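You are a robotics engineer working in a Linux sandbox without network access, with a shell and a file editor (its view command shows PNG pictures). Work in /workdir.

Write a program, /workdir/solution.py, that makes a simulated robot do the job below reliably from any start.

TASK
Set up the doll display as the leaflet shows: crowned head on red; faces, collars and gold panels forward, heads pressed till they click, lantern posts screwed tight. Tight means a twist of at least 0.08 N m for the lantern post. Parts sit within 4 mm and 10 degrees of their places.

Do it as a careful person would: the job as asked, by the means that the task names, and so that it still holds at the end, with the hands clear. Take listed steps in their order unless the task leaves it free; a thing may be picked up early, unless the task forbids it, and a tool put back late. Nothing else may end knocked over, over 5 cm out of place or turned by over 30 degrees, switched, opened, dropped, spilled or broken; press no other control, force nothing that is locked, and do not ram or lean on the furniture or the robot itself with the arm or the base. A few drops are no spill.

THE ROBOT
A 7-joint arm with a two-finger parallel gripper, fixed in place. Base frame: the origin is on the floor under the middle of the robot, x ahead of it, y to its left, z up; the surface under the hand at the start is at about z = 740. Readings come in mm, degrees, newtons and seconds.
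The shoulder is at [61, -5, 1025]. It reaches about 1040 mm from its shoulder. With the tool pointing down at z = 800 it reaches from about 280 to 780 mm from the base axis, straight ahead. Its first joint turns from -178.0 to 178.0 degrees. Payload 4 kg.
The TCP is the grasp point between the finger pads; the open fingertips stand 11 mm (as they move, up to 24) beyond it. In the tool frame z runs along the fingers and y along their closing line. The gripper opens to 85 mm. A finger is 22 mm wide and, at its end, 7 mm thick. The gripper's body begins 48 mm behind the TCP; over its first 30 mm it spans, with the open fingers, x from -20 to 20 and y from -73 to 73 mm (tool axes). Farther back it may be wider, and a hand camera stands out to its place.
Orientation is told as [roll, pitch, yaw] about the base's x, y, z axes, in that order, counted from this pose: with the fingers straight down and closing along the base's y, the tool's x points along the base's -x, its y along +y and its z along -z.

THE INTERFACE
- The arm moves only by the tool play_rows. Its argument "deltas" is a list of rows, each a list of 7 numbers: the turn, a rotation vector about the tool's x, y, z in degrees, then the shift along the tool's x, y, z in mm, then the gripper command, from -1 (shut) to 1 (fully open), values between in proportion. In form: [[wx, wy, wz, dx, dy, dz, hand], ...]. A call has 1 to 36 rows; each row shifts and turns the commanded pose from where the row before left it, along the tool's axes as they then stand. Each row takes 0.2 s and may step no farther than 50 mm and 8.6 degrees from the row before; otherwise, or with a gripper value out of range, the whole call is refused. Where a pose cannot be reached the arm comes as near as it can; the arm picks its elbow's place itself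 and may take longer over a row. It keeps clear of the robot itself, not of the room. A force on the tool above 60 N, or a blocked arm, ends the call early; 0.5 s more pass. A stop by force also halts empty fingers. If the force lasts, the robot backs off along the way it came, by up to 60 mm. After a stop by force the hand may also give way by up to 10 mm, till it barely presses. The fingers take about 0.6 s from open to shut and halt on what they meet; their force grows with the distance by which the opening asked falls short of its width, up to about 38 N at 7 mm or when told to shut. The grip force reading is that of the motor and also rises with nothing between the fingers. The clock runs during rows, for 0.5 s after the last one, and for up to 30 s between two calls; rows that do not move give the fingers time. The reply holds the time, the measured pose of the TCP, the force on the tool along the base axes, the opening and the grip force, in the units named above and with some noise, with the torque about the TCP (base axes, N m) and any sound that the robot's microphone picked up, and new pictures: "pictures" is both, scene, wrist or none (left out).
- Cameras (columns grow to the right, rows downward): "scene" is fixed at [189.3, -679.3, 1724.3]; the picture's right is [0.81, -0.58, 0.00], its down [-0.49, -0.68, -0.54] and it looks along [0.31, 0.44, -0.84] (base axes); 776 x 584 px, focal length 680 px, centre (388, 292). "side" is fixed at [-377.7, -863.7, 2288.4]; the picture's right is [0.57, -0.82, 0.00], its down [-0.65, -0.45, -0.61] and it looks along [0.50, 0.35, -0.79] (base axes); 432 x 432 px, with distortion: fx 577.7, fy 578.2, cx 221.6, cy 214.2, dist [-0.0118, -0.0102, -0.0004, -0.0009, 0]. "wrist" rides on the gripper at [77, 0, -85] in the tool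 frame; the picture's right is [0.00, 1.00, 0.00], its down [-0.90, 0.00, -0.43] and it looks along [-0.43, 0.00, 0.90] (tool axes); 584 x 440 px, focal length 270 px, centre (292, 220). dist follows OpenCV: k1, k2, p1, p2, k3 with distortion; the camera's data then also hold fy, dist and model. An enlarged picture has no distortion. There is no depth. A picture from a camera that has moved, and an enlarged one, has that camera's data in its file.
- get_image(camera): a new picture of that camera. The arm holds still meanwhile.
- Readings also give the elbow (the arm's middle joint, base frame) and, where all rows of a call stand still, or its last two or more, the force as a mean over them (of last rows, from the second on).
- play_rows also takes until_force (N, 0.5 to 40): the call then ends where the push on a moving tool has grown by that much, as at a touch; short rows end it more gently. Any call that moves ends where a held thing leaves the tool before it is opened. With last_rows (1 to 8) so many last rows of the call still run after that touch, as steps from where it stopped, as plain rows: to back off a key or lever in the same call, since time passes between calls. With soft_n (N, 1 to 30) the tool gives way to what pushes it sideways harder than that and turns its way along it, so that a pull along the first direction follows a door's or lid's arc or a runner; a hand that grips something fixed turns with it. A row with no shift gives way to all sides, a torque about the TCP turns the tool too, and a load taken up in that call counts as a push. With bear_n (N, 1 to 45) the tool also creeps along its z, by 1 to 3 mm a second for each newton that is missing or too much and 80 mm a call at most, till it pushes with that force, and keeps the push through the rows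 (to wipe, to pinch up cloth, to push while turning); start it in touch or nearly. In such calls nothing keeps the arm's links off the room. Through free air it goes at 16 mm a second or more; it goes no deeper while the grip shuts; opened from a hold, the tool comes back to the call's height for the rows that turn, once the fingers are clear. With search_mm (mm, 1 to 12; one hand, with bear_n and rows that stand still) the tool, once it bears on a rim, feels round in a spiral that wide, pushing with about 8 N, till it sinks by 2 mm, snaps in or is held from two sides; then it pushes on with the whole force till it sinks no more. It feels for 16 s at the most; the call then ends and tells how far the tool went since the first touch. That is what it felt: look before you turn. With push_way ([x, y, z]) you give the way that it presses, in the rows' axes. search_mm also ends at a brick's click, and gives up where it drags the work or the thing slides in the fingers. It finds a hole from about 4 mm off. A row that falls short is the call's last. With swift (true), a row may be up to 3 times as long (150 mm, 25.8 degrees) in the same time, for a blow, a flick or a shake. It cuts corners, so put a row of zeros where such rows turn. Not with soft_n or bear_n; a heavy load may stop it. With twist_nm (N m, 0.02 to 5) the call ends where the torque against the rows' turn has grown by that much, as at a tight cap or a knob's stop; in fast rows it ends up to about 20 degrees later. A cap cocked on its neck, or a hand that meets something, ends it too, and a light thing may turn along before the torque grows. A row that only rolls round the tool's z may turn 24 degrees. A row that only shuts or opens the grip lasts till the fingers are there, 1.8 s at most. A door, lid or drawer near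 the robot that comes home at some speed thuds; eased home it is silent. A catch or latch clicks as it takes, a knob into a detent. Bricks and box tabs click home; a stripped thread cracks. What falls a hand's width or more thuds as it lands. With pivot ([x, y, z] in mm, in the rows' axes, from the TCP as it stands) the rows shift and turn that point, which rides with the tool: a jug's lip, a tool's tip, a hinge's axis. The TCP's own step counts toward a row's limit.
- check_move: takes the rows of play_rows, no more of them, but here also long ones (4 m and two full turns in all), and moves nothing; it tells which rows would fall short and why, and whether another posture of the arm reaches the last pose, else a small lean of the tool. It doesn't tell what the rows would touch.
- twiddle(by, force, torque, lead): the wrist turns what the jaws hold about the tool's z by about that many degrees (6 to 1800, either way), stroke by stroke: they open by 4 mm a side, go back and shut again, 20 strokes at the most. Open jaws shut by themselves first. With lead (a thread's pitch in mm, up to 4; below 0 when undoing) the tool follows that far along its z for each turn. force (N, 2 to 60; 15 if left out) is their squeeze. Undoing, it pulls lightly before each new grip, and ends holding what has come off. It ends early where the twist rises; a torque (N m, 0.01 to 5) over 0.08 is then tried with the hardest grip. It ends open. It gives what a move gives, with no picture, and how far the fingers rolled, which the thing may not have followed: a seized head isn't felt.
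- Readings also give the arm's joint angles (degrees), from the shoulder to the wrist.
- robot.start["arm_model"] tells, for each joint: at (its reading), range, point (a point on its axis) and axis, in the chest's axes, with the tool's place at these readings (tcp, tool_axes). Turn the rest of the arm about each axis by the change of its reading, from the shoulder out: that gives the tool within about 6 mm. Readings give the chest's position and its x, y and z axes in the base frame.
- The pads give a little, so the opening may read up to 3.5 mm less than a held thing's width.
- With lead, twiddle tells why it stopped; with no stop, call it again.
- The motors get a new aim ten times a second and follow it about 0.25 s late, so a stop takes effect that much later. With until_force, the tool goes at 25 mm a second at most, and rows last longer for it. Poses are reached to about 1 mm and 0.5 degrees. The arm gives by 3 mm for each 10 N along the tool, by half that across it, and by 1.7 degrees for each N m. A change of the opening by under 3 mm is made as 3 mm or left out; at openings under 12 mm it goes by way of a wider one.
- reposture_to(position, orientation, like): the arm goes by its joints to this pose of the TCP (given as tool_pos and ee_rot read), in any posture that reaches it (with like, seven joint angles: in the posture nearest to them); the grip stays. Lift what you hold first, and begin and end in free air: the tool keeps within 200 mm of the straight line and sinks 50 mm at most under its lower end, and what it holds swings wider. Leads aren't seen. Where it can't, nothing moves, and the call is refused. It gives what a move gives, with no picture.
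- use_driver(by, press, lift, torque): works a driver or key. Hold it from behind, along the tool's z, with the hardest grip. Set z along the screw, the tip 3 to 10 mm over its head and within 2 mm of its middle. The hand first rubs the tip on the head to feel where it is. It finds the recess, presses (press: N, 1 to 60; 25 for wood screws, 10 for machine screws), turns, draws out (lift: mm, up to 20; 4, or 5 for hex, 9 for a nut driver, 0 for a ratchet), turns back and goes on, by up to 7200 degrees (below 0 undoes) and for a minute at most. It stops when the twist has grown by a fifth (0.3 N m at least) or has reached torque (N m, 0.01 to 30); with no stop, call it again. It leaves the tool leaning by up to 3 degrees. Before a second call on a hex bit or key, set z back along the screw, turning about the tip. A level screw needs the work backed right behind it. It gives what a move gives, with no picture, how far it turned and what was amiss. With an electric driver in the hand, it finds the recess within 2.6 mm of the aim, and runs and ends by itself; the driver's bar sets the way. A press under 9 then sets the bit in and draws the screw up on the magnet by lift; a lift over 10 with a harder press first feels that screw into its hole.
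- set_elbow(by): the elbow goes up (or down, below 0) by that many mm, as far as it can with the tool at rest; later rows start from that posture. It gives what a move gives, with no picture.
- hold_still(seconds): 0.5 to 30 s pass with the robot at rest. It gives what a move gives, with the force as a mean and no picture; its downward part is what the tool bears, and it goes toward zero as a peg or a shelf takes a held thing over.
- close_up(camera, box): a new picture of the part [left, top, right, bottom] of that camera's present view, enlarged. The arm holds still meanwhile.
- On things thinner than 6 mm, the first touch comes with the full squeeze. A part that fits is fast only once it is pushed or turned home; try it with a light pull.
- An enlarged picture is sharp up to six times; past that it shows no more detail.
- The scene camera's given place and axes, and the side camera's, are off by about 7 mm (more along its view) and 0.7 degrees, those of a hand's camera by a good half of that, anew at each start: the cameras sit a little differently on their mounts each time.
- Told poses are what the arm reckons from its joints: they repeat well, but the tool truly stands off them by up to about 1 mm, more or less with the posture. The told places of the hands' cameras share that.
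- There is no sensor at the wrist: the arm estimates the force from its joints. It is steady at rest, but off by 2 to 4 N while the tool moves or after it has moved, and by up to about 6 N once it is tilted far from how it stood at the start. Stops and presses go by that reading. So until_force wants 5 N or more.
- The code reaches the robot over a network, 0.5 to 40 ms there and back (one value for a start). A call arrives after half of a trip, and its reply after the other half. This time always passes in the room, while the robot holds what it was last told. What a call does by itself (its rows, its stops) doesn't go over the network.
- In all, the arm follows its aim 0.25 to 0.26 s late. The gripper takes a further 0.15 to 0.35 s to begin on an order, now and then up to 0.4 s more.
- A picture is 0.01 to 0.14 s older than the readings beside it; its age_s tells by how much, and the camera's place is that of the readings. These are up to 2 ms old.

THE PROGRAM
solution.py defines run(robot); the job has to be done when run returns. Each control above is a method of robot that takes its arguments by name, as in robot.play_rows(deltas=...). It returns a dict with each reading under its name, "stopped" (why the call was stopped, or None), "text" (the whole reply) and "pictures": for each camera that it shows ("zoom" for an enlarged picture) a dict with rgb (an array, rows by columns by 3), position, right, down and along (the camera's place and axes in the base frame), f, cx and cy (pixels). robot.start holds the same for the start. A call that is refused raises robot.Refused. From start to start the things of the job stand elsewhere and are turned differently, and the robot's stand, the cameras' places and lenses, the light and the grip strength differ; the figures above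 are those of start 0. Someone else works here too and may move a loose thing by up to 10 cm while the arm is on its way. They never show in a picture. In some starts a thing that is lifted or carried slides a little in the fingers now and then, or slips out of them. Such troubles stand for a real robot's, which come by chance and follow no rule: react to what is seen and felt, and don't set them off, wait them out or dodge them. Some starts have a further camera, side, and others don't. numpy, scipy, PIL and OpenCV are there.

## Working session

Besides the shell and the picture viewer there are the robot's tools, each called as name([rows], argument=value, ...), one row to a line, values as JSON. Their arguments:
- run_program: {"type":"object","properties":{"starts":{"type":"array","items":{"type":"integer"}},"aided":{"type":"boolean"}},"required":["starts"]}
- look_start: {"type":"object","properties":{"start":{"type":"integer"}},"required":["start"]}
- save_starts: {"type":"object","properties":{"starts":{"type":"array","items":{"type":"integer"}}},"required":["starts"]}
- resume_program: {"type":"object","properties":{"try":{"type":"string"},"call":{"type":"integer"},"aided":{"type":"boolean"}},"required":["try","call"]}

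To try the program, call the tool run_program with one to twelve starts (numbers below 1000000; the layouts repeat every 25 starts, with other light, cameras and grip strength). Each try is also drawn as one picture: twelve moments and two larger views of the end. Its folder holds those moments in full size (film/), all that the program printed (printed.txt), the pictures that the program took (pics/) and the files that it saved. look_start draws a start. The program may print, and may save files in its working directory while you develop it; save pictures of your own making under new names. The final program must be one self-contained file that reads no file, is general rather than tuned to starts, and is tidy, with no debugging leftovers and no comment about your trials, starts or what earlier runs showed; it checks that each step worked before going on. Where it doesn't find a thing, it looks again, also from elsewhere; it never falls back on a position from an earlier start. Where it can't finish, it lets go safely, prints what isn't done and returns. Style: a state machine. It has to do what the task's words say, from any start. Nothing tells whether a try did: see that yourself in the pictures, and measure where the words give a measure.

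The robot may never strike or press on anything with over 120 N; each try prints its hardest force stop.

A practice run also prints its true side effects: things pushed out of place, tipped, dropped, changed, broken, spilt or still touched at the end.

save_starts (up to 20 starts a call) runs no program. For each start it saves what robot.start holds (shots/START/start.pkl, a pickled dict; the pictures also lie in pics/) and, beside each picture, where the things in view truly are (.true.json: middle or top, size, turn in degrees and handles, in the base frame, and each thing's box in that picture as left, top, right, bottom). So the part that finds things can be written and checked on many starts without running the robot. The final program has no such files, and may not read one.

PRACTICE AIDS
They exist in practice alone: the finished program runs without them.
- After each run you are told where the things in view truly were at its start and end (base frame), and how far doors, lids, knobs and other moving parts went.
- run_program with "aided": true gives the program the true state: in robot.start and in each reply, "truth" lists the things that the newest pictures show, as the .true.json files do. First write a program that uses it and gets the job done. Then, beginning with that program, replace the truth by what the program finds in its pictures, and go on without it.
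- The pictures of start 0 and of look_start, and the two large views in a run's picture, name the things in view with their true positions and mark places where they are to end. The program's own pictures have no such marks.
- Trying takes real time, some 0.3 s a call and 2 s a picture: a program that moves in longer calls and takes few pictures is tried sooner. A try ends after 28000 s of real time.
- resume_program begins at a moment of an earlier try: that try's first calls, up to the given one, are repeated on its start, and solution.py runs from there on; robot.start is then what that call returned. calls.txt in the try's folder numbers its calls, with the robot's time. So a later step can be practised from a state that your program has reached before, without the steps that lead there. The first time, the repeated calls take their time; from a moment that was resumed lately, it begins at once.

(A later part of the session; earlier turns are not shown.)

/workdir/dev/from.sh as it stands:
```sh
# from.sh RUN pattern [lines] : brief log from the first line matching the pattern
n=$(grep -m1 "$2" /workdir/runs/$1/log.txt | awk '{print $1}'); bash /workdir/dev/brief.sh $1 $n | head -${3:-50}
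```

```bash
cd /workdir; sed -n 1,330p src/f_task.py
```

```text
# ---------------------------------------------------------------------------- the job

TOUCH = 7.0             # the force, in N, that counts as a touch
TIGHT = 0.08            # the twist, in N m, at which a post counts as tight
THREAD = 1700.0         # the turn in which a post goes down its stud
MOST_TROUBLES = 9       # with one part, before the job is given up
MOST_STATES = 90        # likewise
MOST_FUMBLES = 3        # troubles in one grasp, before the part is set down and taken anew
# Where a part that has missed its holder is tried next: along the camera's view, and across it.
POKES = ((0, 0), (1.8, 0), (-1.8, 0), (0, 1.6), (0, -1.6), (3.6, 0), (-3.6, 0), (1.8, 1.8), (-1.8, -1.8), (1.8, -1.8), (-1.8, 1.8))
SLOT_POKES = (0, 0.9, -0.9, 1.8, -1.8, 2.7, -2.7)


@dataclass(eq=False)
class Job:
    kind: Kind
    seat: np.ndarray
    part: Thing = None
    placed: bool = False
    done: bool = False
    clicked: bool = False
    turned: float = 0
    troubles: int = 0
    fumbles: int = 0
    states: int = 0

    @property
    def proud(self):
        """How far the part still stands above its seat."""
        return self.kind.proud * (max(0.0, 1 - self.turned / THREAD) if self.kind is POST else not self.clicked)


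class Builder:
    """The state machine. Each state is a method that returns the next one."""

    def __init__(self, robot):
        self.arm = Arm(robot)
        self.camera = Camera(self.arm)
        self.plinth, self.rack, self.block = Thing(PLINTH), Thing(RACK), Thing(BLOCK)
        self.fixtures = [self.plinth, self.rack, self.block, Thing(LEAFLET)]
        self.jobs = [Job(kind, seat) for kind, seat in LEAFLET_ORDER]
        self.parts = [Thing(job.kind) for job in self.jobs if job.kind is not PANEL]
        self.parts += [Thing(PANEL, slot, self.rack) for slot in RACK_SLOTS]
        self.job = self.jobs[0]
        self.table = self.transfer = self.goal = None
        self.last_seen, self.doubted, self.inspected = {}, set(), set()
        self.set_up = False

    def run(self):
        state = self.survey
        while state and self.job.troubles <= MOST_TROUBLES and self.job.states <= MOST_STATES:
            self.job.states += 1
            try:
                state = state()
            except Exception as trouble:
                print(f"{self.job.kind.name}: {trouble}")
                self.job.troubles += 1
                self.job.fumbles += 1
                state = self.recover
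        if state:
            self.give_up()
        self.report()

    # ------------------------------------------------------------------------ what is known

    @property
    def things(self):
        return present(self.fixtures + self.parts)

    @property
    def others(self):
        return [thing for thing in self.things if thing is not self.job.part]

    @property
    def lost(self):
        return [thing for thing in self.fixtures + self.parts if thing.place is None]

    @property
    def holding(self):
        return self.job.part is not None and self.job.part.holder is self.arm

    @property
    def grasp_spent(self):
        return self.holding and self.job.fumbles >= MOST_FUMBLES

    def lose(self, thing):
        self.last_seen[thing] = Thing(thing.kind, thing.pose)
        thing.place = thing.holder = None

    def check_hold(self):
        if self.holding and self.arm.gap < max(self.transfer.grip.width - 6, 3):
            self.lose(self.job.part)
            raise Trouble("it slipped out of the fingers")

    def roadmap(self):
        if self.holding:
            return Roadmap(Obstacles(self.others), self.arm.gap, Thing(self.job.kind, self.job.part.place))
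        return Roadmap(Obstacles(self.things), self.arm.opening)

    def travel(self, pose, opening=None):
        """Goes through free air to a pose; the fingers narrow as it sets out, or widen once it is there."""
        arm = self.arm
        if arm.wound > 110:
            self.unwind()
        arm.opening = min(arm.opening, opening or FULL_GAP)
        arrived = arm.follow(self.roadmap().route(arm.aim, pose), rest=1)
        self.check_hold()
        if not arrived:
            raise Trouble("the arm was stopped on its way")
        if opening and opening > arm.opening:
            arm.set_fingers(opening)
        arm.straighten()

    def unwind(self):
        """Takes the hand high, and the arm by its joints into its plain posture; the wrist is nearly straight there."""
        arm = self.arm
        home = tool_pose([np.clip(heading(arm.pose[:3, 3] - SHOULDER), -45, 75), 8, 92, 0, 25, 0])
        high = shift(*apply(home, (0, 0, -WRIST)) - apply(arm.aim, (0, 0, -WRIST))) @ arm.aim
        for pose in (raised(arm.aim, 80), high, home):
            with contextlib.suppress(Trouble):
                arm.go(pose)
        if arm.pose[2, 3] < 1050:
            raise Trouble("the hand could not be raised")
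        arm.reposture(posture(home))

    def view_from(self, poses):
        """A picture from the first of these poses that the arm can get to."""
        for pose in poses:
            if Obstacles(self.others).arm_room(pose, FULL_GAP) >= FREE:
                self.travel(pose, None if self.holding else FULL_GAP)
                return [self.camera.wide(self.things)]
        return []

    def look_round(self):
        """A picture from where the arm stands; the loose things that it shows to be gone count as lost."""
        view = self.camera.wide(self.things)
        for thing in self.things:
            if thing.holder is None and thing not in self.doubted and is_gone(thing, view, self.things):
                print(f"the {thing.kind.name} has been moved")
                self.doubted.add(thing)
                self.lose(thing)
        return view

    def refresh(self, stand, view):
        """Brings the pose of the plinth, the rack or the block up to date, if the view shows it."""
        if stand and stand.known and sights(stand, [view], self.things, 1):
            if best_fit(stand, [view], self.things, [leeway(stand, 2, 1), leeway(stand, 30, 10)]) < FAIR:
                self.lose(stand)

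    def find(self, views, usual, least=GOOD):
        """Looks in the views for what is lost: first for the large things, last for the dark ones.
        least is the quality that a part's fit must have."""
        def rank(thing):
            return 0 if thing is self.plinth else 1 if thing in self.fixtures else 2 + (thing.kind.colour == "black")

        rack_lost = not self.rack.known
        for order, group in itertools.groupby(sorted(self.lost, key=rank), key=rank):
            discover(list(group), views, self.fixtures + self.parts, self.table, usual, least if order > 1 else GOOD)
        if rack_lost and self.rack.known:
            spin(self.rack, views, self.things, 180)

    # ------------------------------------------------------------------------ finding things

    def survey(self):
        """Looks over the whole table, and calibrates the camera on the plinth."""
        self.unwind()
        views = [view for pose in survey_poses(-5.0 * self.job.troubles) for view in self.view_from([pose])]
        self.table, self.plinth.place = table_outline(views), None
        discover([self.plinth], views, self.fixtures, self.table)
        if not self.plinth.known:
            raise Trouble("the plinth was not found")
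        self.adjust_camera(views, 0)
        self.find(views, usual=True)
        for turn_by, tilts in ((-85, (10, 20, 30, 40)), (85, (10, 20, 30, 40)), (0, (35, 20))):
            views += self.view_from(viewpoints(self.plinth.pose[:3, 3], 290, turn_by, tilts))
        self.adjust_camera(views, 3)
        self.find(views, usual=True)
        self.set_up = True
        self.jobs[-3:] = sorted(self.jobs[-3:], key=lambda job: job.seat[0, 3] * apply(inverse(self.plinth.pose), SHOULDER)[0])
        return self.search if self.lost else self.choose

    def adjust_camera(self, views, least):
        self.camera.mount, self.plinth.pose = calibrate(self.plinth, views, least)
        for view in views:
            view.set_mount(self.camera.mount)

    def search(self):
        """Looks for lost things where they were last, then all over the table."""
        places = [seen.centre * [1, 1, 0] + TABLE_Z * UP for seen in self.last_seen.values()]
        nearby = [poses for place in places for poses in three_sides(place, 360)]
        views = []
        for stations in (nearby, [[pose] for pose in survey_poses(12 - 3 * self.job.troubles)]):
            if self.lost and stations:
                views += [view for poses in stations for view in self.view_from(poses)]
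                self.find(views, usual=False, least=SURE)
                for part in self.parts:
                    if part.place is None:
                        self.look_closer(part, views)
        self.last_seen.clear()
        return self.choose

    def look_closer(self, part, views):
        """Takes enlarged pictures of the likeliest spots for a lost part."""
        for spot in odd_spots(part.kind, [against_known(view, self.things, self.table) for view in views], self.table)[:3]:
            guess = Thing(part.kind, shift(*spot - part.kind.shape.centre))
            closes = [self.camera.zoom(view, guess, 1.5 * part.kind.shape.radius)
                      for poses in three_sides(spot, 270) for view in self.view_from(poses)]
            if len(closes) > 1:
                self.find(closes, usual=False)
            if part.known:
                break

    # ------------------------------------------------------------------------ taking a part

    def choose(self):
        """Takes up the leaflet's next part; of several like ones, the farthest."""
        job = next((job for job in self.jobs if not job.done), None)
        if job is None:
            return self.inspect
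        self.job = job
        if job.part is None:
            taken = [other.part for other in self.jobs]
            job.part = max((part for part in self.parts if part.kind is job.kind and part not in taken),
                           key=lambda part: np.linalg.norm(part.centre - SHOULDER) if part.known else 0)
        if not (job.part.known and self.plinth.known):
            raise Trouble("it or the plinth was not found")
        return self.verify if job.placed else self.plan

    def stopovers(self):
        """Holders with poses where the part can be set down, to be taken anew."""
        part, kind = self.job.part, self.job.kind
        stand, seats = (self.rack, RACK_SLOTS) if kind is PANEL else (self.block, BLOCK_HOLES)
        if stand.known and kind in (*HEADS, *TREES, PANEL) and not self.grasp_spent:
            filled = [rider.place[:2, 3] for rider in riders_of(stand, self.things)]
            seats = [seat for seat in seats if all(np.linalg.norm(seat[:2, 3] - place) > 20 for place in filled)]
            yield stand, [stand.pose @ seat @ turn("z", yaw) for seat in seats for yaw in range(0, 360, 180 if kind is PANEL else 30)]
        places = free_spots(part.centre, self.others, self.table)
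        for rest in sorted(kind.rests[:4], key=lean):
            if lean(rest) < 135:
                yield None, [shift(*place) @ turn("z", yaw) @ rest for place in places for yaw in range(0, 360, 30)]

    def plan(self):
        """Plans the part's way to its seat; failing that, to a stopover, if possible one that leads there;
        failing that, just out of its corner."""
        job, part, kind, others = self.job, self.job.part, self.job.kind, self.others
        seats, held = alike(kind, self.plinth.pose @ job.seat), self.transfer.grip if self.holding else None

        def best(goals, least):
            return next(transfers(part, goals, others, held, least, job.troubles - 1), None)

        def options(least):
            if not self.grasp_spent:
                yield self.plinth, best(seats, least)
            fallbacks = []
            for holder, poses in self.stopovers():
                for _ in range(6):
                    if not poses or not (transfer := best(poses, least)):
                        break
                    if next(transfers(Thing(kind, transfer.goal), seats, others), None):
                        yield holder, transfer
                    fallbacks += [(holder, transfer)] * (holder is None)
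                    poses = [pose for pose in poses if max(mismatch(kind, pose, transfer.goal)) > 40]
            yield from fallbacks

        for least in (0.1,) if held else (NEAR, 0.1):
            for holder, transfer in options(least):
                if transfer:
                    self.transfer, self.goal = transfer, Thing(kind, transfer.goal)
                    self.goal.hand_over(holder)
                    return self.carry if held else self.approach
        if held:
            return self.put_down
        self.transfer, self.goal = plucking(part, others), None
        return self.approach

    def approach(self):
        """Goes above the part and looks at it closely."""
        part, expected = self.job.part, self.job.part.pose
        self.travel(raised(expected @ self.transfer.grasp, APPROACH), self.transfer.gaps[0])
        view = self.look_round()
        self.refresh(part.holder, view)
        if not self.last_seen:
            self.identify(part, view)
        if self.last_seen:
            return self.search
        part.pose = matched(part.kind.period, part.pose, expected)
        distance, angle = mismatch(part.kind, part.pose, expected)
        return self.plan if distance > 2.5 or angle > 4 else self.grip

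    def identify(self, part, view):
        """Finds a part's exact pose and which way its front is turned; of a head, also whether it is the right one."""
        others = self.others
        if part.holder is None:
            best_fit(part, [view], others, [leeway(part, 2, 4), leeway(part, 8, 15)])
        close = self.camera.zoom(view, part)
        quality = pinpoint(part, close, others)
        for rests in part.kind.rest_groups if quality < SURE and part.holder is None else ():
            rival = Thing(part.kind, part.pose)
            recognise(rival, [close], others, rests, 6)
            if (trial := pinpoint(rival, close, others)) > 1.1 * quality:
                quality, part.pose, part.askew = trial, rival.pose, False
        if quality < GOOD:
            self.lose(part)
        elif part.kind in HEADS and is_crowned(part, close, others) == (part.kind is CAPPED_HEAD):
            other = next(other for other in self.parts if other.kind in HEADS and other is not part)
            if other.holder is not self.plinth:
                part.holder, part.place, other.holder, other.place = other.holder, other.place, part.holder, part.place
                raise Trouble("it was the other head")

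    def reach_down(self, tool):
        """Lowers the open fingers round a part."""
        self.arm.settle(raised(tool, 24), stride=30)
        if not self.arm.go(tool, stride=5, until_force=TOUCH + 2) and self.arm.pose[2, 3] > tool[2, 3] + 2.5:
            raise Trouble("the fingers met something on their way down")

    def pinch(self, width):
        """Shuts the fingers; opens them again unless they close on something of this width."""
        opening = self.arm.opening
        self.arm.set_fingers(0)
        if not -4.5 < self.arm.gap - width < 2.5:
            self.arm.set_fingers(opening)
            raise Trouble("the fingers did not close on it as they should")

    def grip(self):
        """Takes the part, which the pads centre and square between them, and lifts it. A loose part that is missed is sought anew."""
        arm, part, grasp = self.arm, self.job.part, self.transfer.grasp
        try:
            self.reach_down(part.pose @ grasp)
```

```bash
cd /workdir; sed -n 331,660p src/f_task.py; cat dev/hooks.py dev/inject.py dev/mk.sh dev/brief.sh
```

```text
            self.pinch(self.transfer.grip.width)
        except Trouble:
            arm.go(raised(arm.aim, APPROACH), stride=20)
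            if part.holder is None:
                self.lose(part)
            raise
        missed = difference(inverse(arm.pose) @ part.pose @ grasp, np.eye(4))
        part.holder, part.place, part.askew = arm, motion(missed * [1, 0, 1, 0, 1, 0]) @ inverse(grasp), False
        self.job.fumbles = 0 if self.goal else MOST_FUMBLES
        arm.go(raised(arm.aim, APPROACH), stride=25)
        self.check_hold()
        return self.carry if self.goal else self.plan

    # ------------------------------------------------------------------------ setting it in

    @property
    def lead(self):
        """How far above its goal the part meets what is to hold it."""
        return {None: 0, self.rack: 22, self.block: 15}.get(self.goal.holder, self.job.kind.lead)

    def tool_for(self, pose):
        return pose @ inverse(self.job.part.place)

    def height(self):
        return self.job.part.pose[2, 3] - self.goal.pose[2, 3]

    def is_free(self, tool):
        return np.isfinite(strain(tool)) and self.roadmap().room(tool) > NEAR

    def carry(self):
        """Brings the part above its goal, and looks where the holder is and how the part lies in the fingers.
        A panel that is held by its faces shows only its edge; that is left to touch."""
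        part, holder, grip = self.job.part, self.goal.holder, self.transfer.grip
        self.travel(self.tool_for(raised(self.goal.pose, self.lead + HOVER)))
        view = self.look_round()
        self.refresh(holder, view)
        if self.last_seen:
            return self.search
        seen = grip is BY_FACES or fit_held(part, self.camera.zoom(view, part), self.things, grip) >= FAIR
        self.check_hold()
        if not seen:
            raise Trouble("it could not be made out in the fingers")
        change = np.abs(difference(self.tool_for(self.goal.pose), self.transfer.goal @ self.transfer.grasp))
        if change[:3].max() > 6 or change[3:].max() > 7:
            return self.plan
        return self.slot_in if part.kind is PANEL and holder else self.insert

    def lower(self, home):
        """Lowers the part by touch. True if it comes within this height of its goal."""
        for force in (TOUCH, TOUCH, TOUCH + 5):
            self.arm.go(raised(self.arm.aim, -self.height() - 3), stride=2.5, until_force=force)
            self.check_hold()
            if self.height() < home or abs(self.height() - self.lead) < 1.2:
                break
        return self.height() < home

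    def wiggle(self):
        """Works a part that sticks half-way round and to and fro, as it pushes it on."""
        start, angles = self.job.part.pose, np.arange(60, 721, 60)
        helix = [start @ shift(*apply(turn("z", angle), (1.4, 0, -angle / 160))) @ turn("z", 3 * np.sin(np.radians(angle / 2)))
                 for angle in angles]
        self.arm.follow([self.tool_for(pose) for pose in helix], until_force=2 * TOUCH)
        self.arm.go(self.tool_for(raised(start, self.job.part.pose[2, 3] - start[2, 3] + 1)))

    def insert(self):
        """Sets the part in, and tries nearby where it lands on the rim. One that has gone in part of the way is left to sink."""
        arm, kind, final = self.arm, self.job.kind, self.goal.holder is self.plinth
        along, home = self.goal.pose[:3, 3] - (arm.pose @ self.camera.mount)[:3, 3], kind.proud * final + 2.5
        arm.clicked = False
        for poke in POKES:
            goal = shift(*apply(turn("z", heading(along)), (*poke, 0))) @ self.goal.pose
            arm.settle(raised(self.tool_for(goal), self.lead + 3), stride=10, until_force=2 * TOUCH)
            if not self.lower(home) and self.height() < self.lead - 1.2:
                self.wiggle()
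                self.lower(home)
            if self.height() < max(home, self.lead - 4.5) or self.goal.holder is None:
                return self.press if kind in HEADS and final else self.release
            arm.go(raised(arm.aim, max(self.lead + 3 - self.height(), 3)), stride=10)
        raise Trouble("it did not go into its place")

    def slot_in(self):
        """Dips a corner of the leaning panel into its slot, slides it to the slot's end and rights it there.
        Held by its faces, the panel is slid on till it swivels in the fingers, and farther after each failure;
        that takes up any error in its swing."""
        arm, part, grip = self.arm, self.job.part, self.transfer.grip
        early, late = (min(5 * self.job.fumbles, 10), 3) if grip is BY_FACES else (0, 0)
        inward = 6 + 1.9 * early

        def swivelled(angle):
            return part.place @ shift(0, 0, grip.height) @ turn("y", angle) @ shift(0, 0, -grip.height)

        def tool(angle, inward, depth, across=0.0, swivel=0.0):
            side = np.sign(angle)
            edge = side * PANEL.shape.bounds[1, 0]
            rim = self.goal.pose @ shift(edge - side * inward, across, self.lead)
            return rim @ turn("y", angle) @ shift(-edge, 0, -depth) @ inverse(swivelled(side * swivel))

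        def righting(angle, across=0.0):
            depth, steepest = min(5, 0.7 * abs(angle)), angle + np.sign(angle) * early
            return [tool(angle, inward, depth, across)] + [
                tool(share * steepest, -1.3, depth, across, early + late * (1 - share)) for share in (1, 0.7, 0.4, 0.01)]

        def has_room(angle):
            obstacles = Obstacles(self.others)
            return self.is_free(tool(angle, inward, -9)) and self.is_free(tool(angle, -6, -7)) and all(
                np.isfinite(strain(pose)) and obstacles.arm_room(pose, arm.gap) > NEAR for pose in righting(angle))

        leans = (side * size for size in (15, 11, 8, 5) for side in sorted((1, -1), key=lambda side: awkwardness(tool(side * size, 6, 0))))
        angle = next(filter(has_room, leans), None)
        if angle is None:
            raise Trouble("there is no room to lean it")
        for across in SLOT_POKES:
            path = righting(angle, across)
            arm.settle(tool(angle, inward, -9, across), stride=10, until_force=2 * TOUCH)
            arm.go(path[0], stride=2.5, until_force=TOUCH)
            self.check_hold()
            if arm.pose[2, 3] > tool(angle, inward, -4)[2, 3]:
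                self.job.fumbles += MOST_FUMBLES * (grip is BY_FACES)
                break
            if arm.pose[2, 3] < path[0][2, 3] + 2:
                arm.follow(path[1:], stride=3, sweep=2)
                part.place = swivelled(np.sign(angle) * (early + late))
                if self.lower(2.5) or self.height() < self.lead - 6:
                    return self.release
                break
        arm.go(raised(arm.aim, HOVER + 5), stride=10)
        raise Trouble("it did not go into its place")

    def bear_down(self, forces):
        """Presses the head that the fingers hold till it clicks, with these forces in turn."""
        for force in forces:
            if not self.arm.clicked:
                self.arm.go(raised(self.arm.aim, -12), stride=1.5, until_force=force)
                self.arm.go(raised(self.arm.aim, 1.5))
        self.job.clicked = self.arm.clicked

    def press(self):
        self.bear_down((18, 24))
        return self.release

    def release(self):
        job, goal = self.job, self.goal
        job.placed, job.turned = goal.holder is self.plinth, 0
        job.part.holder, job.part.place = goal.holder, raised(goal.place, job.proud * job.placed)
        self.arm.set_fingers(self.transfer.gaps[1])
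        self.arm.go(raised(self.arm.aim, APPROACH), stride=20)
        return self.verify if job.placed else self.plan

    def put_down(self):
        """Lays the part on a free spot of the table just as it is held, to look for it there."""
        arm, part = self.arm, self.job.part
        spot = free_spots(part.centre, self.others, self.table)[0]
        tool = tool_at(spot, heading(spot - SHOULDER) + 180)
        self.travel(raised(tool, 25 + max(fingertip(arm.gap), apply(part.place, part.kind.shape.hull)[:, 2].max())))
        arm.go(raised(arm.aim, -45), stride=2.5, until_force=TOUCH)
        self.lose(part)
        arm.set_fingers(arm.gap + SLACK)
        arm.go(raised(arm.aim, APPROACH), stride=20)
        return self.search

    def is_seated(self, job, close):
        """Whether a job's part shows in its place, where a head may face any way; None if it does not show.
        If it is off its place, that is noted."""
        part, kind, period = job.part, job.kind, job.kind.period * (job.kind not in HEADS)
        seat = part.pose = matched(period, self.plinth.pose @ raised(job.seat, job.proud), part.pose)
        if kind is PANEL:
            quality = best_fit(part, [close], self.things, [(1, 1.5, 1, 2, 1, 1), (8, 1.5, 5, 2, 7, 1)], raised(seat, 60))
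        else:
            quality = fit(part, [close], self.things, (1.5, 1.5, 2, 2, 2, 4 * (kind.period > 0)))
        if kind in HEADS:
            read_face(part, close, self.things)
        seat = matched(period, seat, part.pose)
        distance, angle = mismatch(kind, part.pose, seat)
        if quality >= FAIR and (distance > (5.5 if kind is PANEL else 3.5) or angle > 8):
            return False
        part.pose = seat
        return True if quality >= FAIR else None

    def verify(self):
        """Looks whether the part sits in its place: from where the hand is, and from the front if that leaves a doubt."""
        job, part, seated = self.job, self.job.part, None
        if job.kind not in (*HEADS, PANEL):
            view = self.camera.wide(self.things)
            fit(self.plinth, [view], self.things, leeway(self.plinth, 2, 1))
            seated = self.is_seated(job, self.camera.zoom(view, part))
        for distance, spins in ((250, (0, 60, -60, 120, -120)), (300, (30, -30, 90, -90))):
            for view in () if seated else self.view_from(front_views(Thing(job.kind, job.seat, self.plinth), distance, spins)):
                self.refresh(self.plinth, view)
                if self.last_seen:
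                    return self.search
                close = self.camera.zoom(view, part)
                if job.kind in HEADS:
                    spin(part, [close], self.things)
                seated = self.is_seated(job, close)
        job.placed = bool(seated)
        if seated is None:
            self.lose(part)
        if not seated:
            raise Trouble("it does not sit in its place")
        self.doubted.clear()
        if job.kind is POST:
            return self.screw
        if job.kind in HEADS and (not job.clicked or abs(twist_between(part.place, job.seat)) > 5.5):
            return self.adjust_head
        job.done = True
        return self.choose

    def adjust_head(self):
        """Takes a fresh grasp of a head in its body, turns it toward the front by as much as that allows, and presses it."""
        arm, job, head = self.arm, self.job, self.job.part
        amiss = twist_between(head.place, job.seat)
        goals = ([head.pose @ turn("z", np.clip(amiss, -most, most))] for most in (60, 30, 15))
        transfer = next((transfer for goal in goals for transfer in transfers(head, goal, self.others, variant=job.troubles)), None)
        if transfer is None:
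            raise Trouble("there is no room to grasp it in its place")
        self.travel(raised(head.pose @ transfer.grasp, APPROACH), transfer.gaps[0])
        self.refresh(self.plinth, self.look_round())
        if self.last_seen:
            return self.search
        self.reach_down(head.pose @ transfer.grasp)
        self.pinch(transfer.grip.width)
        head.pose = matched(0, head.pose, transfer.goal)
        arm.go(head.pose @ transfer.grasp, sweep=4)
        arm.clicked = job.clicked
        self.bear_down((18, 24, 30))
        arm.set_fingers(transfer.gaps[1])
        arm.go(raised(arm.aim, APPROACH), stride=20)
        if not job.clicked:
            raise Trouble("it did not click")
        return self.verify

    def screw(self):
        """Turns a post down by its cup, stroke by stroke, till it holds against the fingers."""
        arm, job, post, grip = self.arm, self.job, self.job.part, POST.grips[0]
        pitch, yaws = plan_strokes(post, self.others)
        grasp = grip.tool(yaws[0], pitch)
        self.travel(raised(post.pose @ grasp, APPROACH), grip.width + SLACK)
        self.refresh(self.plinth, self.look_round())
        if self.last_seen:
            return self.search
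        start = raised(post.pose @ grasp, POST.proud / 2 - job.proud)
        angles, sweep = (yaws[0] - yaws[1:], 8.4) if pitch else (yaws[0] - yaws[:0:-3][::-1], 23.0)

        def roll(angles, rest=0):
            """Turns the hand about the post, and tells the twist that it then feels."""
            if not arm.follow([arm.aim @ inverse(grasp) @ turn("z", angle) @ grasp for angle in angles], sweep=sweep, rest=rest):
                raise Trouble("the hand was stopped as it turned")
            return arm.twist(post.centre)

        def holds():
            """Compares the twist in a short stroke with that on the way back. Single readings scatter too much to tell."""
            held = np.mean([roll([-4], rest=2) for _ in range(7)])
            arm.set_fingers(grip.width + SLACK)
            return held - np.mean([roll([4], rest=2) for _ in range(7)]) > TIGHT

        self.reach_down(start)
        for _ in range(int(THREAD / angles[-1]) + 6):
            self.pinch(grip.width)
            if job.turned > THREAD:
                if holds():
                    post.place, job.done = job.seat, True
                    arm.go(raised(start, APPROACH), stride=20)
                    return self.choose
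                self.pinch(grip.width)
            roll(-angles)
            arm.set_fingers(grip.width + SLACK)
            roll(angles)
            arm.settle(start)
            job.turned += angles[-1]
        raise Trouble("it did not get tight")

    # ------------------------------------------------------------------------ troubles, and the end

    def recover(self):
        """Rises clear, and takes the job up again from what is known."""
        if not self.set_up:
            return self.survey
        self.check_hold()
        if not self.holding and self.arm.opening == 0:
            self.arm.set_fingers(self.arm.gap + SLACK)
        self.arm.straighten()
        if self.roadmap().room(self.arm.aim) < FREE and np.isfinite(strain(raised(self.arm.aim, 30))):
            self.arm.go(raised(self.arm.aim, 30), stride=15)
        if self.arm.wound > 45:
            self.unwind()
        needed = self.plinth.known and (self.job.part is None or self.job.part.known)
        return self.choose if needed and not self.last_seen else self.search

    def inspect(self):
        """Looks at the topmost parts of the finished display once more; one that is in doubt is verified anew."""
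        for view in self.view_from(front_views(self.plinth, 400, (0, 60, -60))):
            self.refresh(self.plinth, view)
            for job in self.jobs:
                if job.kind in (*HEADS, GLOBE, *TREES, PANEL) and job not in self.inspected and self.plinth.known:
                    self.inspected.add(job)
                    if not self.is_seated(job, self.camera.zoom(view, job.part)):
                        self.job, job.done = job, False
                        return self.verify
        return None

    def give_up(self):
        """Sets down what the hand holds, if need be right where it is, and withdraws."""
        arm = self.arm
        with contextlib.suppress(Trouble, arm.robot.Refused):
            if self.holding:
                self.put_down()
        with contextlib.suppress(Trouble, arm.robot.Refused):
            if self.holding:
                arm.go(raised(arm.aim, TABLE_Z - self.job.part.centre[2]), stride=4, until_force=TOUCH)
                arm.set_fingers(arm.gap + SLACK)
            arm.go(raised(arm.aim, 60), stride=20)

    def report(self):
        undone = [job.kind.name for job in self.jobs if not job.done]
        print("Not done: " + ", ".join(undone) if undone else "The display is set up.")


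def run(robot):
    Builder(robot).run()


# ======== development hooks
import time, pickle, os, sys, traceback
np.set_printoptions(precision=1, suppress=True, linewidth=200)
LOG = open('log.txt', 'w', buffering=1); os.makedirs('v', exist_ok=True); DEV = dict(n=0, t0=time.time(), b=None)
LIMIT = 4200; PATCH = lambda b: None
KINDS = {k.name: k for k in list(globals().values()) if isinstance(k, Kind)}
def log(*a): print('%4d %5.0f' % (DEV['n'], DEV['b'].arm.reply.get('clock', 0)), *a, file=LOG)
def world(b):
    T = b.fixtures + b.parts
    return [(t.kind.name, t.place, None if t.holder is None else 'arm' if t.holder is b.arm else T.index(t.holder)) for t in T]
def wrap_state(name):
    f = getattr(Builder, name)
    def g(self):
        DEV['b'] = self; t = time.process_time(); log('==', name, self.job.kind.name if name != 'choose' else '')
        if name in ('choose', 'carry', 'screw', 'inspect'):
            T = self.fixtures + self.parts
            pickle.dump(dict(world=world(self), jobs=[(T.index(j.part) if j.part else None, j.placed, j.done) for j in self.jobs], mount=self.camera.mount, tone=self.camera.tone, table=self.table, opening=self.arm.opening, state=name, job=self.jobs.index(self.job),
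                             transfer=self.transfer and (self.job.kind.grips.index(self.transfer.grip) if self.transfer.grip in self.job.kind.grips else 0, self.transfer.grasp, self.transfer.goal, self.transfer.gaps),
                             goal=self.goal and (self.goal.place, self.goal.holder and T.index(self.goal.holder))), open('v/state%04d.pkl' % DEV['n'], 'wb'))
        try: r = f(self)
        except Exception as e:
            log('  !!', repr(e), '' if isinstance(e, Trouble) else traceback.format_exc()); raise
        if name == 'plan' and (self.goal is None or r == self.put_down): log('  plan', 'put_down' if self.holding else 'pluck', self.transfer.grip, self.transfer.gaps, 'cpu %.1f' % (time.process_time() - t))
        elif name == 'plan':
            tr = self.transfer; g = tr.grasp
            log('  plan', self.goal.holder.kind.name if self.goal.holder else 'table', 'w', tr.grip.width, 'gaps', tr.gaps, 'cost %.1f' % tr.cost, 'tilt', round(180 - lean(self.job.part.pose @ g)), round(180 - lean(tr.goal @ g)), 'cpu %.1f' % (time.process_time() - t))
        if name in ('survey', 'search'): log('  lost', [t.kind.name for t in self.lost], 'askew', [t.kind.name for t in self.things if t.askew], 'cpu %.1f' % (time.process_time() - t), 'mount', difference(inverse(CAMERA) @ self.camera.mount, np.eye(4)))
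        return r
    setattr(Builder, name, g)
for _n in 'survey search choose plan approach grip carry insert slot_in press release verify adjust_head put_down screw recover inspect give_up report unwind wiggle'.split(): wrap_state(_n)
def wrap_fit(name):
    f = globals()[name]
    def g(thing, views, things, *a, **k):
        top = sys._getframe(1).f_code.co_name not in ('best_fit', 'recognise', 'calibrate', 'fit_held', 'pinpoint'); before = thing.pose
        q = f(thing, views, things, *a, **k); views = views if isinstance(views, list) else [views]
        if top: log('  %s %s q=%s' % (name, thing.kind.name, q and round(q, 2)), 'view', [getattr(v, 'id', 0) for v in views][:3], 'moved', difference(thing.pose, before) if name != 'fit_held' else difference(inverse(views[0].tool) @ thing.pose, inverse(views[0].tool) @ before))
        if top and len(views) == 1 and name != 'spin': DEV.setdefault('fits', []).append((views[0].id, thing.kind.name, before, thing.pose)); pickle.dump(DEV['fits'], open('v/fits.pkl', 'wb'))
        return q
    globals()[name] = g
for _n in ('fit', 'best_fit', 'pinpoint', 'fit_held'): wrap_fit(_n)
def wrap_cam(name):
    f = getattr(Camera, name)
    def g(self, *a):
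        v = f(self, *a); v.id = DEV['n']; p = DEV['pic']
        pickle.dump(dict(pic=dict(jpg=cv2.imencode('.png', p['rgb'])[1], f=p['f'], cx=p['cx'], cy=p['cy']), pose=v.tool, gap=self.arm.gap, mount=self.mount, tone=v.tone, world=world(DEV['b'])), open('v/%04d.pkl' % v.id, 'wb'))
        return v
    setattr(Camera, name, g)
_disc = discover
def discover(lost, views, *a):
    _disc(lost, views, *a)
    for t in lost:
        if t.known and DEV['b'].set_up: log('  found', t.kind.name, t.centre, 'lean %.0f' % lean(t.pose), 'askew' * t.askew, [v.id for v in views][-3:])
wrap_cam('wide'); wrap_cam('zoom')
class Spy:
    def __init__(s, r): s.r = r; s.start = r.start; s.Refused = r.Refused
    def __getattr__(s, name):
        def g(**k):
            if time.time() - DEV['t0'] > LIMIT: raise KeyboardInterrupt('dev wall-clock guard')
            r = getattr(s.r, name)(**k); DEV['n'] += 1
            if name in ('get_image', 'close_up'): DEV['pic'] = list(r['pictures'].values())[0]
            b = DEV['b']; extra = ''
            if name == 'play_rows' and 'until_force' in k and b.holding and b.goal:
                P = shift(*r['tool_pos']); P[:3, :3] = Rotation.from_euler('xyz', r['ee_rot'], degrees=True).as_matrix() @ FLIP[:3, :3]
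                extra = difference(inverse(b.goal.pose) @ P @ b.job.part.place, np.eye(4))
            if name in ('set_elbow', 'reposture_to') or r.get('stopped') or r.get('heard') or 'until_force' in k or (name == 'play_rows' and not np.any(np.array(k['deltas'])[:, :6])):
                log('   ', name[:5], k.get('until_force', ''), extra, 'F', r['contact_force'], 'Tz', r['torque'][2], 'gap', r['finger_gap'], 'q3', r['joint angles'][2], np.round(r['joint angles']).astype(int) if name != 'play_rows' else '', 'HEARD ' + str(r['heard']) if r.get('heard') else '', str(r['stopped'] or '')[:50])
            return r
        return g
def restore(b, run, n):
    S = pickle.load(open('/workdir/runs/%s/v/state%04d.pkl' % (run, n), 'rb')); T = b.fixtures + b.parts; DEV['n'] = n
    for t, (_, place, h) in zip(T, S['world']): t.place, t.holder = place, None if h is None else b.arm if h == 'arm' else T[h]
    for j, (p, placed, done) in zip(b.jobs, S['jobs']): j.part, j.placed, j.done = None if p is None else T[p], placed, done
    b.camera.mount, b.camera.tone, b.table, b.arm.opening, b.job, b.set_up = S['mount'], S['tone'], S['table'], S['opening'], b.jobs[S['job']], True
    if S['transfer']: b.transfer = Transfer(b.job.kind.grips[S['transfer'][0]], *S['transfer'][1:], 0)
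    if S['goal']: b.goal = Thing(b.job.kind, S['goal'][0], None if S['goal'][1] is None else T[S['goal'][1]])
    b.jobs[-3:] = sorted(b.jobs[-3:], key=lambda job: job.seat[0, 3] * apply(inverse(b.plinth.pose), SHOULDER)[0])
    first = getattr(b, S['state']); b.survey = first; PATCH(b)
def run(robot):
    b = DEV['b'] = Builder(Spy(robot))
    if RESUME: restore(b, *RESUME)
    if STOP: setattr(b, STOP, lambda: None)
    try: b.run()
    finally: log('end real %.0f cpu %.0f' % (time.time() - DEV['t0'], time.process_time())); pickle.dump((world(b), b.table), open('v/end.pkl', 'wb'))
# ======== injected troubles (practice only)
INJ=dict(rng=np.random.default_rng(int(os.getcwd().split('start')[-1])),drop=0.3,slide=0.25,done=set(),armed=False)
_follow=Arm.follow
def follow(self,path,*a,**k):
    b=DEV['b'];rng=INJ['rng'];fr=sys._getframe(1)
    if fr.f_code.co_name=='travel' and fr.f_back.f_code.co_name=='carry' and b.job not in INJ['done']:
        INJ['done'].add(b.job)
        if rng.random()<INJ['drop']:
            n=int(len(path)*(rng.uniform(.55,.95) if rng.random()<.6 else rng.uniform(0,.6)))
            _follow(self,path[:n]);self.opening=min(self.gap+10,85);log('  INJECT drop',b.job.kind.name,b.job.part.centre,'in plinth',apply(inverse(b.plinth.pose),b.job.part.centre))
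            _follow(self,path[n:n+2],rest=3);self.opening=0;path=path[n+2:];k['rest']=5
    return _follow(self,path,*a,**k)
Arm.follow=follow
_grip=Builder.grip
def grip(self):
    rng,part,tr=INJ['rng'],self.job.part,self.transfer
    if self.job.troubles==0 and self.goal and part.kind is PANEL and rng.random()<2*INJ['slide']:
        d=rng.uniform(5,16) if tr.grip is BY_FACES else 6;log('  INJECT slide %.1f'%d);part.pose=raised(part.pose,d)
    return _grip(self)
Builder.grip=grip
# mk.sh [RESUME tuple] [STOP state] [extra file]
cd /workdir; cat src/[a-f]_*.py dev/hooks.py $3 > solution.py; echo "RESUME=${1:-None}; STOP=${2:-None}" >> solution.py; python -m py_compile solution.py
# brief.sh RUN [from] [to] : the log without the routine lines
awk -v a=${2:-0} -v b=${3:-99999} '$1>=a && $1<=b' /workdir/runs/$1/log.txt | grep -v '== \(choose\|plan\|approach\|grip\|carry\|insert\|release\|verify\|recover\)' | grep -v 'play_   F\|set_e\|play_ 9.0\|  fit plinth' | sed -e 's/stopped in row.*//; s/view \[[0-9]*\] moved//; s/q3 .*[0-9]  //; s/Tz [-0-9.]* //; s/  */ /g; s/\[ /[/g; s/play_ //; s/ -\?0\. / 0 /g; s/ -\?0\. / 0 /g' | cut -c1-130
```

View /tmp/s.png

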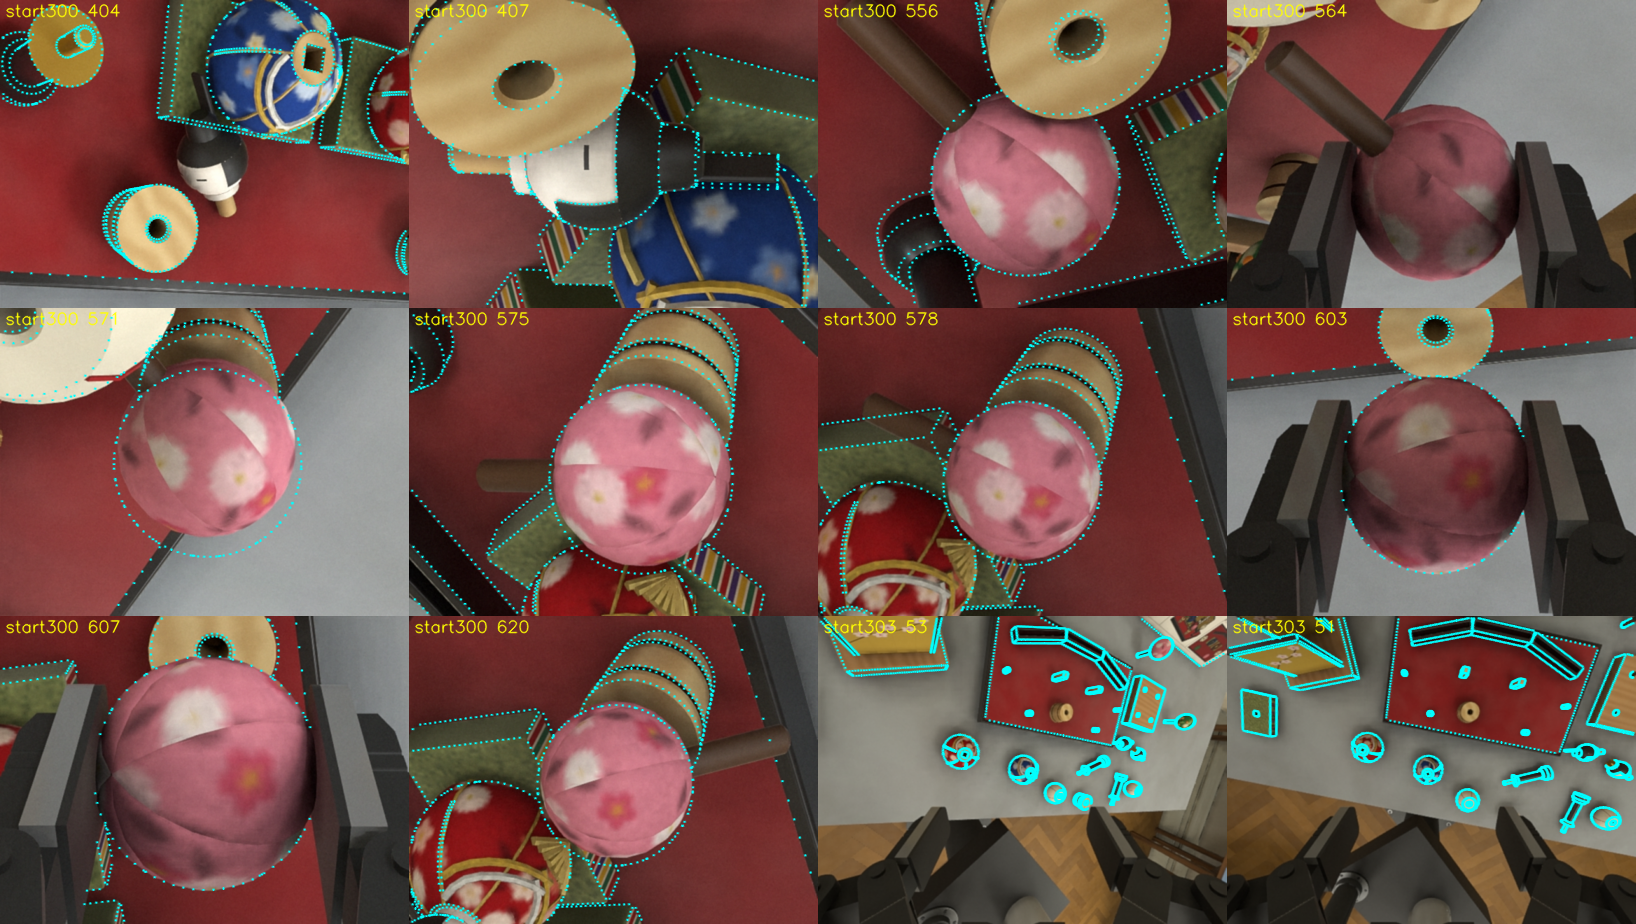

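```bash
cd /workdir; for s in 323 300 309; do echo "=== $s"; grep -n 'INJECT' runs/032_start$s/log.txt; done; bash dev/from.sh 032_start323 'INJECT drop screen' 60
```

```text
=== 323
17:  43    80   INJECT drop tub [555.  -17.2 838.7] in plinth [ 80.2 -41.1  74.7]
75: 105   155   INJECT drop lantern post [438.5 -86.5 835.6] in plinth [ 150.5 -156.6   71.6]
243: 383   609   INJECT drop mat [591.9 166.9 883.2] in plinth [-104.7   -5.7  119.2]
308: 443   697   INJECT drop mat [567.3  57.6 835.6] in plinth [  5.3 -29.   71.6]
354: 495   767   INJECT drop blue body [621.5 261.3 883.6] in plinth [-199.9   22.1  119.6]
526: 665  1019   INJECT drop green tree [527.2 127.1 850.5] in plinth [-63.6 -70.   86.5]
669: 804  1201   INJECT slide 6.0
=== 300
117: 177   300   INJECT drop lantern post [ 441.6 -292.4  807.8] in plinth [ 274.8 -103.6   43.8]
285: 384   621   INJECT drop capped head [566.2 -10.9 900.8] in plinth [-13.7   4.2 136.8]
483: 542   875   INJECT drop pink tree [459.8 -78.7 843. ] in plinth [ 61.7 -96.8  79. ]
661: 702  1126   INJECT drop screen panel [635.4 -29.2 936.5] in plinth [  0.8  71.7 172.5]
=== 309
25:  53    97   INJECT drop tub [458.8  -2.6 837.9] in plinth [-82.4 -59.8  73.9]
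91: 112   164   INJECT drop lantern post [ 670.4 -350.5  837.8] in plinth [ 169.3 -379.5   73.8]
248: 347   561   INJECT drop mat [579.2  88.9 834.2] in plinth [27.2 46.1 70.2]
335: 424   674   INJECT drop capped head [547.   15.9 875.2] in plinth [  5.2 -30.3 111.2]
395: 494   786   INJECT drop crowned head [ 605.9 -164.7  824.9] in plinth [  88.1 -203.8   60.9]
563: 654  1006   INJECT drop screen panel [ 594.   159.1 1011.8] in plinth [ 31.4 115.7 247.8]
 0 0 == survey tub
 0 0 == unwind tub
 4 6 repos F [-0.2, -1.0, -3.5] gap 85.0 1] 
 35 68 lost [] askew [] cpu 20.0 mount [1.5 -2.2 1.4 0.1 0.1 -0.1]
 35 68 plan plinth w 34 gaps (56, 56) cost 0.4 tilt 0 0 cpu 0.1
 37 72 best_fit tub q=0.77 [-0.9 -0.4 0 0 0 0 ]
 38 72 pinpoint tub q=0.88 [0.1 -0.1 0 0 0 0 ]
 43 80 INJECT drop tub [555. -17.2 838.7] in plinth [80.2 -41.1 74.7]
 45 84 !! Trouble('it slipped out of the fingers') 
 46 85 == search tub
 62 104 found tub [505.1 -203.7 753. ] lean 0 [56, 59, 62]
 62 104 lost [] askew [] cpu 6.1 mount [1.5 -2.2 1.4 0.1 0.1 -0.1]
 62 104 plan plinth w 34 gaps (56, 56) cost 0.4 tilt 0 0 cpu 0.1
 64 109 best_fit tub q=0.76 [-0.1 -0.2 0 0 0 0 ]
 65 109 pinpoint tub q=0.89 [0.2 0.1 0 0 0 0 ]
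 72 118 best_fit plinth q=0.73 [0.5 -0.4 0 0 0 0 ]
 73 118 fit_held tub q=0.83 [0.1 0.3 0.1 0 0.2 0 ]
 74 118 14.0 [0.3 -0.2 12.3 -0.3 -0.1 -0.1] F [-1.9, -0.5, 1.4] gap 33.5 
 75 121 7.0 [0.1 -0.3 0 -0.4 -0.1 -0.1] F [-2.7, -0.4, 7.9] gap 33.5 
 79 125 fit tub q=0.92 [0.3 0.2 0.2 0.1 -0.2 0 ]
 79 125 plan plinth w 34 gaps (56, 56) cost 0.9 tilt 8 7 cpu 0.1
 81 128 best_fit tub q=0.73 [-0.9 -0.5 0 0 0 0 ]
 82 128 pinpoint tub q=0.87 [0.1 -0.1 0 0 0 0 ]
 89 137 best_fit plinth q=0.77 [-0.5 -0.1 0 0 0 0 ]
 90 137 fit_held tub q=0.8 [0.1 0.7 -0.3 -0.9 0.2 0.1]
 91 137 14.0 [0.3 0.2 12.2 0.1 -0.1 0.1] F [-2.1, -0.3, 3.1] gap 33.5 
 92 139 7.0 [-0.2 0.3 0.1 0.1 -0.1 0.1] F [0.2, -0.6, 5.1] gap 33.5 
 96 144 fit tub q=0.89 [0. -0.3 0.2 0.2 0 0 ]
 96 144 plan plinth w 13.4 gaps (35.4, 35.4) cost 7.6 tilt 39 53 cpu 0.6
 98 147 best_fit lantern post q=0.61 [-0.5 -2.3 -0.1 0.3 -0.2 -0.1]
 99 147 pinpoint lantern post q=0.7 [0. 0.4 0.4 -0.2 0.1 0 ]
 105 155 INJECT drop lantern post [438.5 -86.5 835.6] in plinth [150.5 -156.6 71.6]
 107 161 !! Trouble('it slipped out of the fingers') 
 109 164 == search lantern post
 144 203 found lantern post [454.1 -7. 752.4] lean 91 [138, 141, 144]
 144 203 lost [] askew [] cpu 8.4 mount [1.5 -2.2 1.4 0.1 0.1 -0.1]
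 144 203 plan table w 13.4 gaps (35.4, 35.4) cost 2.2 tilt 1 1 cpu 1.7
 146 210 == search lantern post
 163 232 found lantern post [403.6 -220.4 752.1] lean 91 [156, 159, 163]
 163 232 lost [] askew [] cpu 4.4 mount [1.5 -2.2 1.4 0.1 0.1 -0.1]
 163 232 plan table w 13.4 gaps (35.4, 35.4) cost 2.2 tilt 1 1 cpu 1.6
 166 240 best_fit lantern post q=0.58 [0.3 -0.8 -0.5 0.4 -0.2 0.1]
 167 240 pinpoint lantern post q=0.69 [-0.4 0.1 -0.1 0 0 -0.4]
 174 251 fit_held lantern post q=0.64 [-0.1 0.2 0.1 0 -0.2 0.1]
 175 251 14.0 [0.4 2.2 0.2 0.2 -0.1 0 ] F [-0.4, -0.8, 0.4] gap 14.0 
 177 254 7.0 [-0.3 0.5 0.2 -0.2 -0.1 0.3] F [0.0, -0.7, 1.4] gap 14.0 
 179 257 plan plinth w 13.4 gaps (35.4, 35.4) cost 8.2 tilt 31 60 cpu 0.1
 181 259 best_fit lantern post q=0.63 [-8.9 -4.2 0.3 0.2 0.1 0.9]
 182 259 pinpoint lantern post q=0.71 [0.2 -0.5 0.3 0.1 0.1 0.2]
 182 259 plan plinth w 13.4 gaps (35.4, 35.4) cost 8.2 tilt 32 60 cpu 0.1
 184 260 best_fit lantern post q=0.63 [-0.1 0.4 0 0 0 0.1]
 185 260 pinpoint lantern post q=0.7 [0.1 -0.3 0.2 -0.1 -0.1 -0.1]
 193 275 fit_held lantern post q=0.61 [0.7 -0.1 -0.9 0.2 0.3 0.4]
 194 275 14.0 [0.5 0.4 14.1 0.1 -0.4 0 ] F [-1.4, -0.1, -2.4] gap 14.0 
 195 277 7.0 [-0.8 0.1 5.7 -0.2 -0.1 0 ] F [-0.4, 0.7, 0.1] gap 14.0 
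 199 281 fit lantern post q=0.61 [0.7 0.8 2.2 0.7 0.2 0 ]
 199 281 == screw lantern post
 201 286 best_fit plinth q=0.8 [0.1 -0.1 0 0 0 0.1]
 256 394 plan table w 13.4 gaps (35.4, 35.4) cost 2.2 tilt 6 6 cpu 0.9
 259 402 best_fit lantern post q=0.65 [-1. -1.1 -0.2 0 -0.1 -1.2]
```

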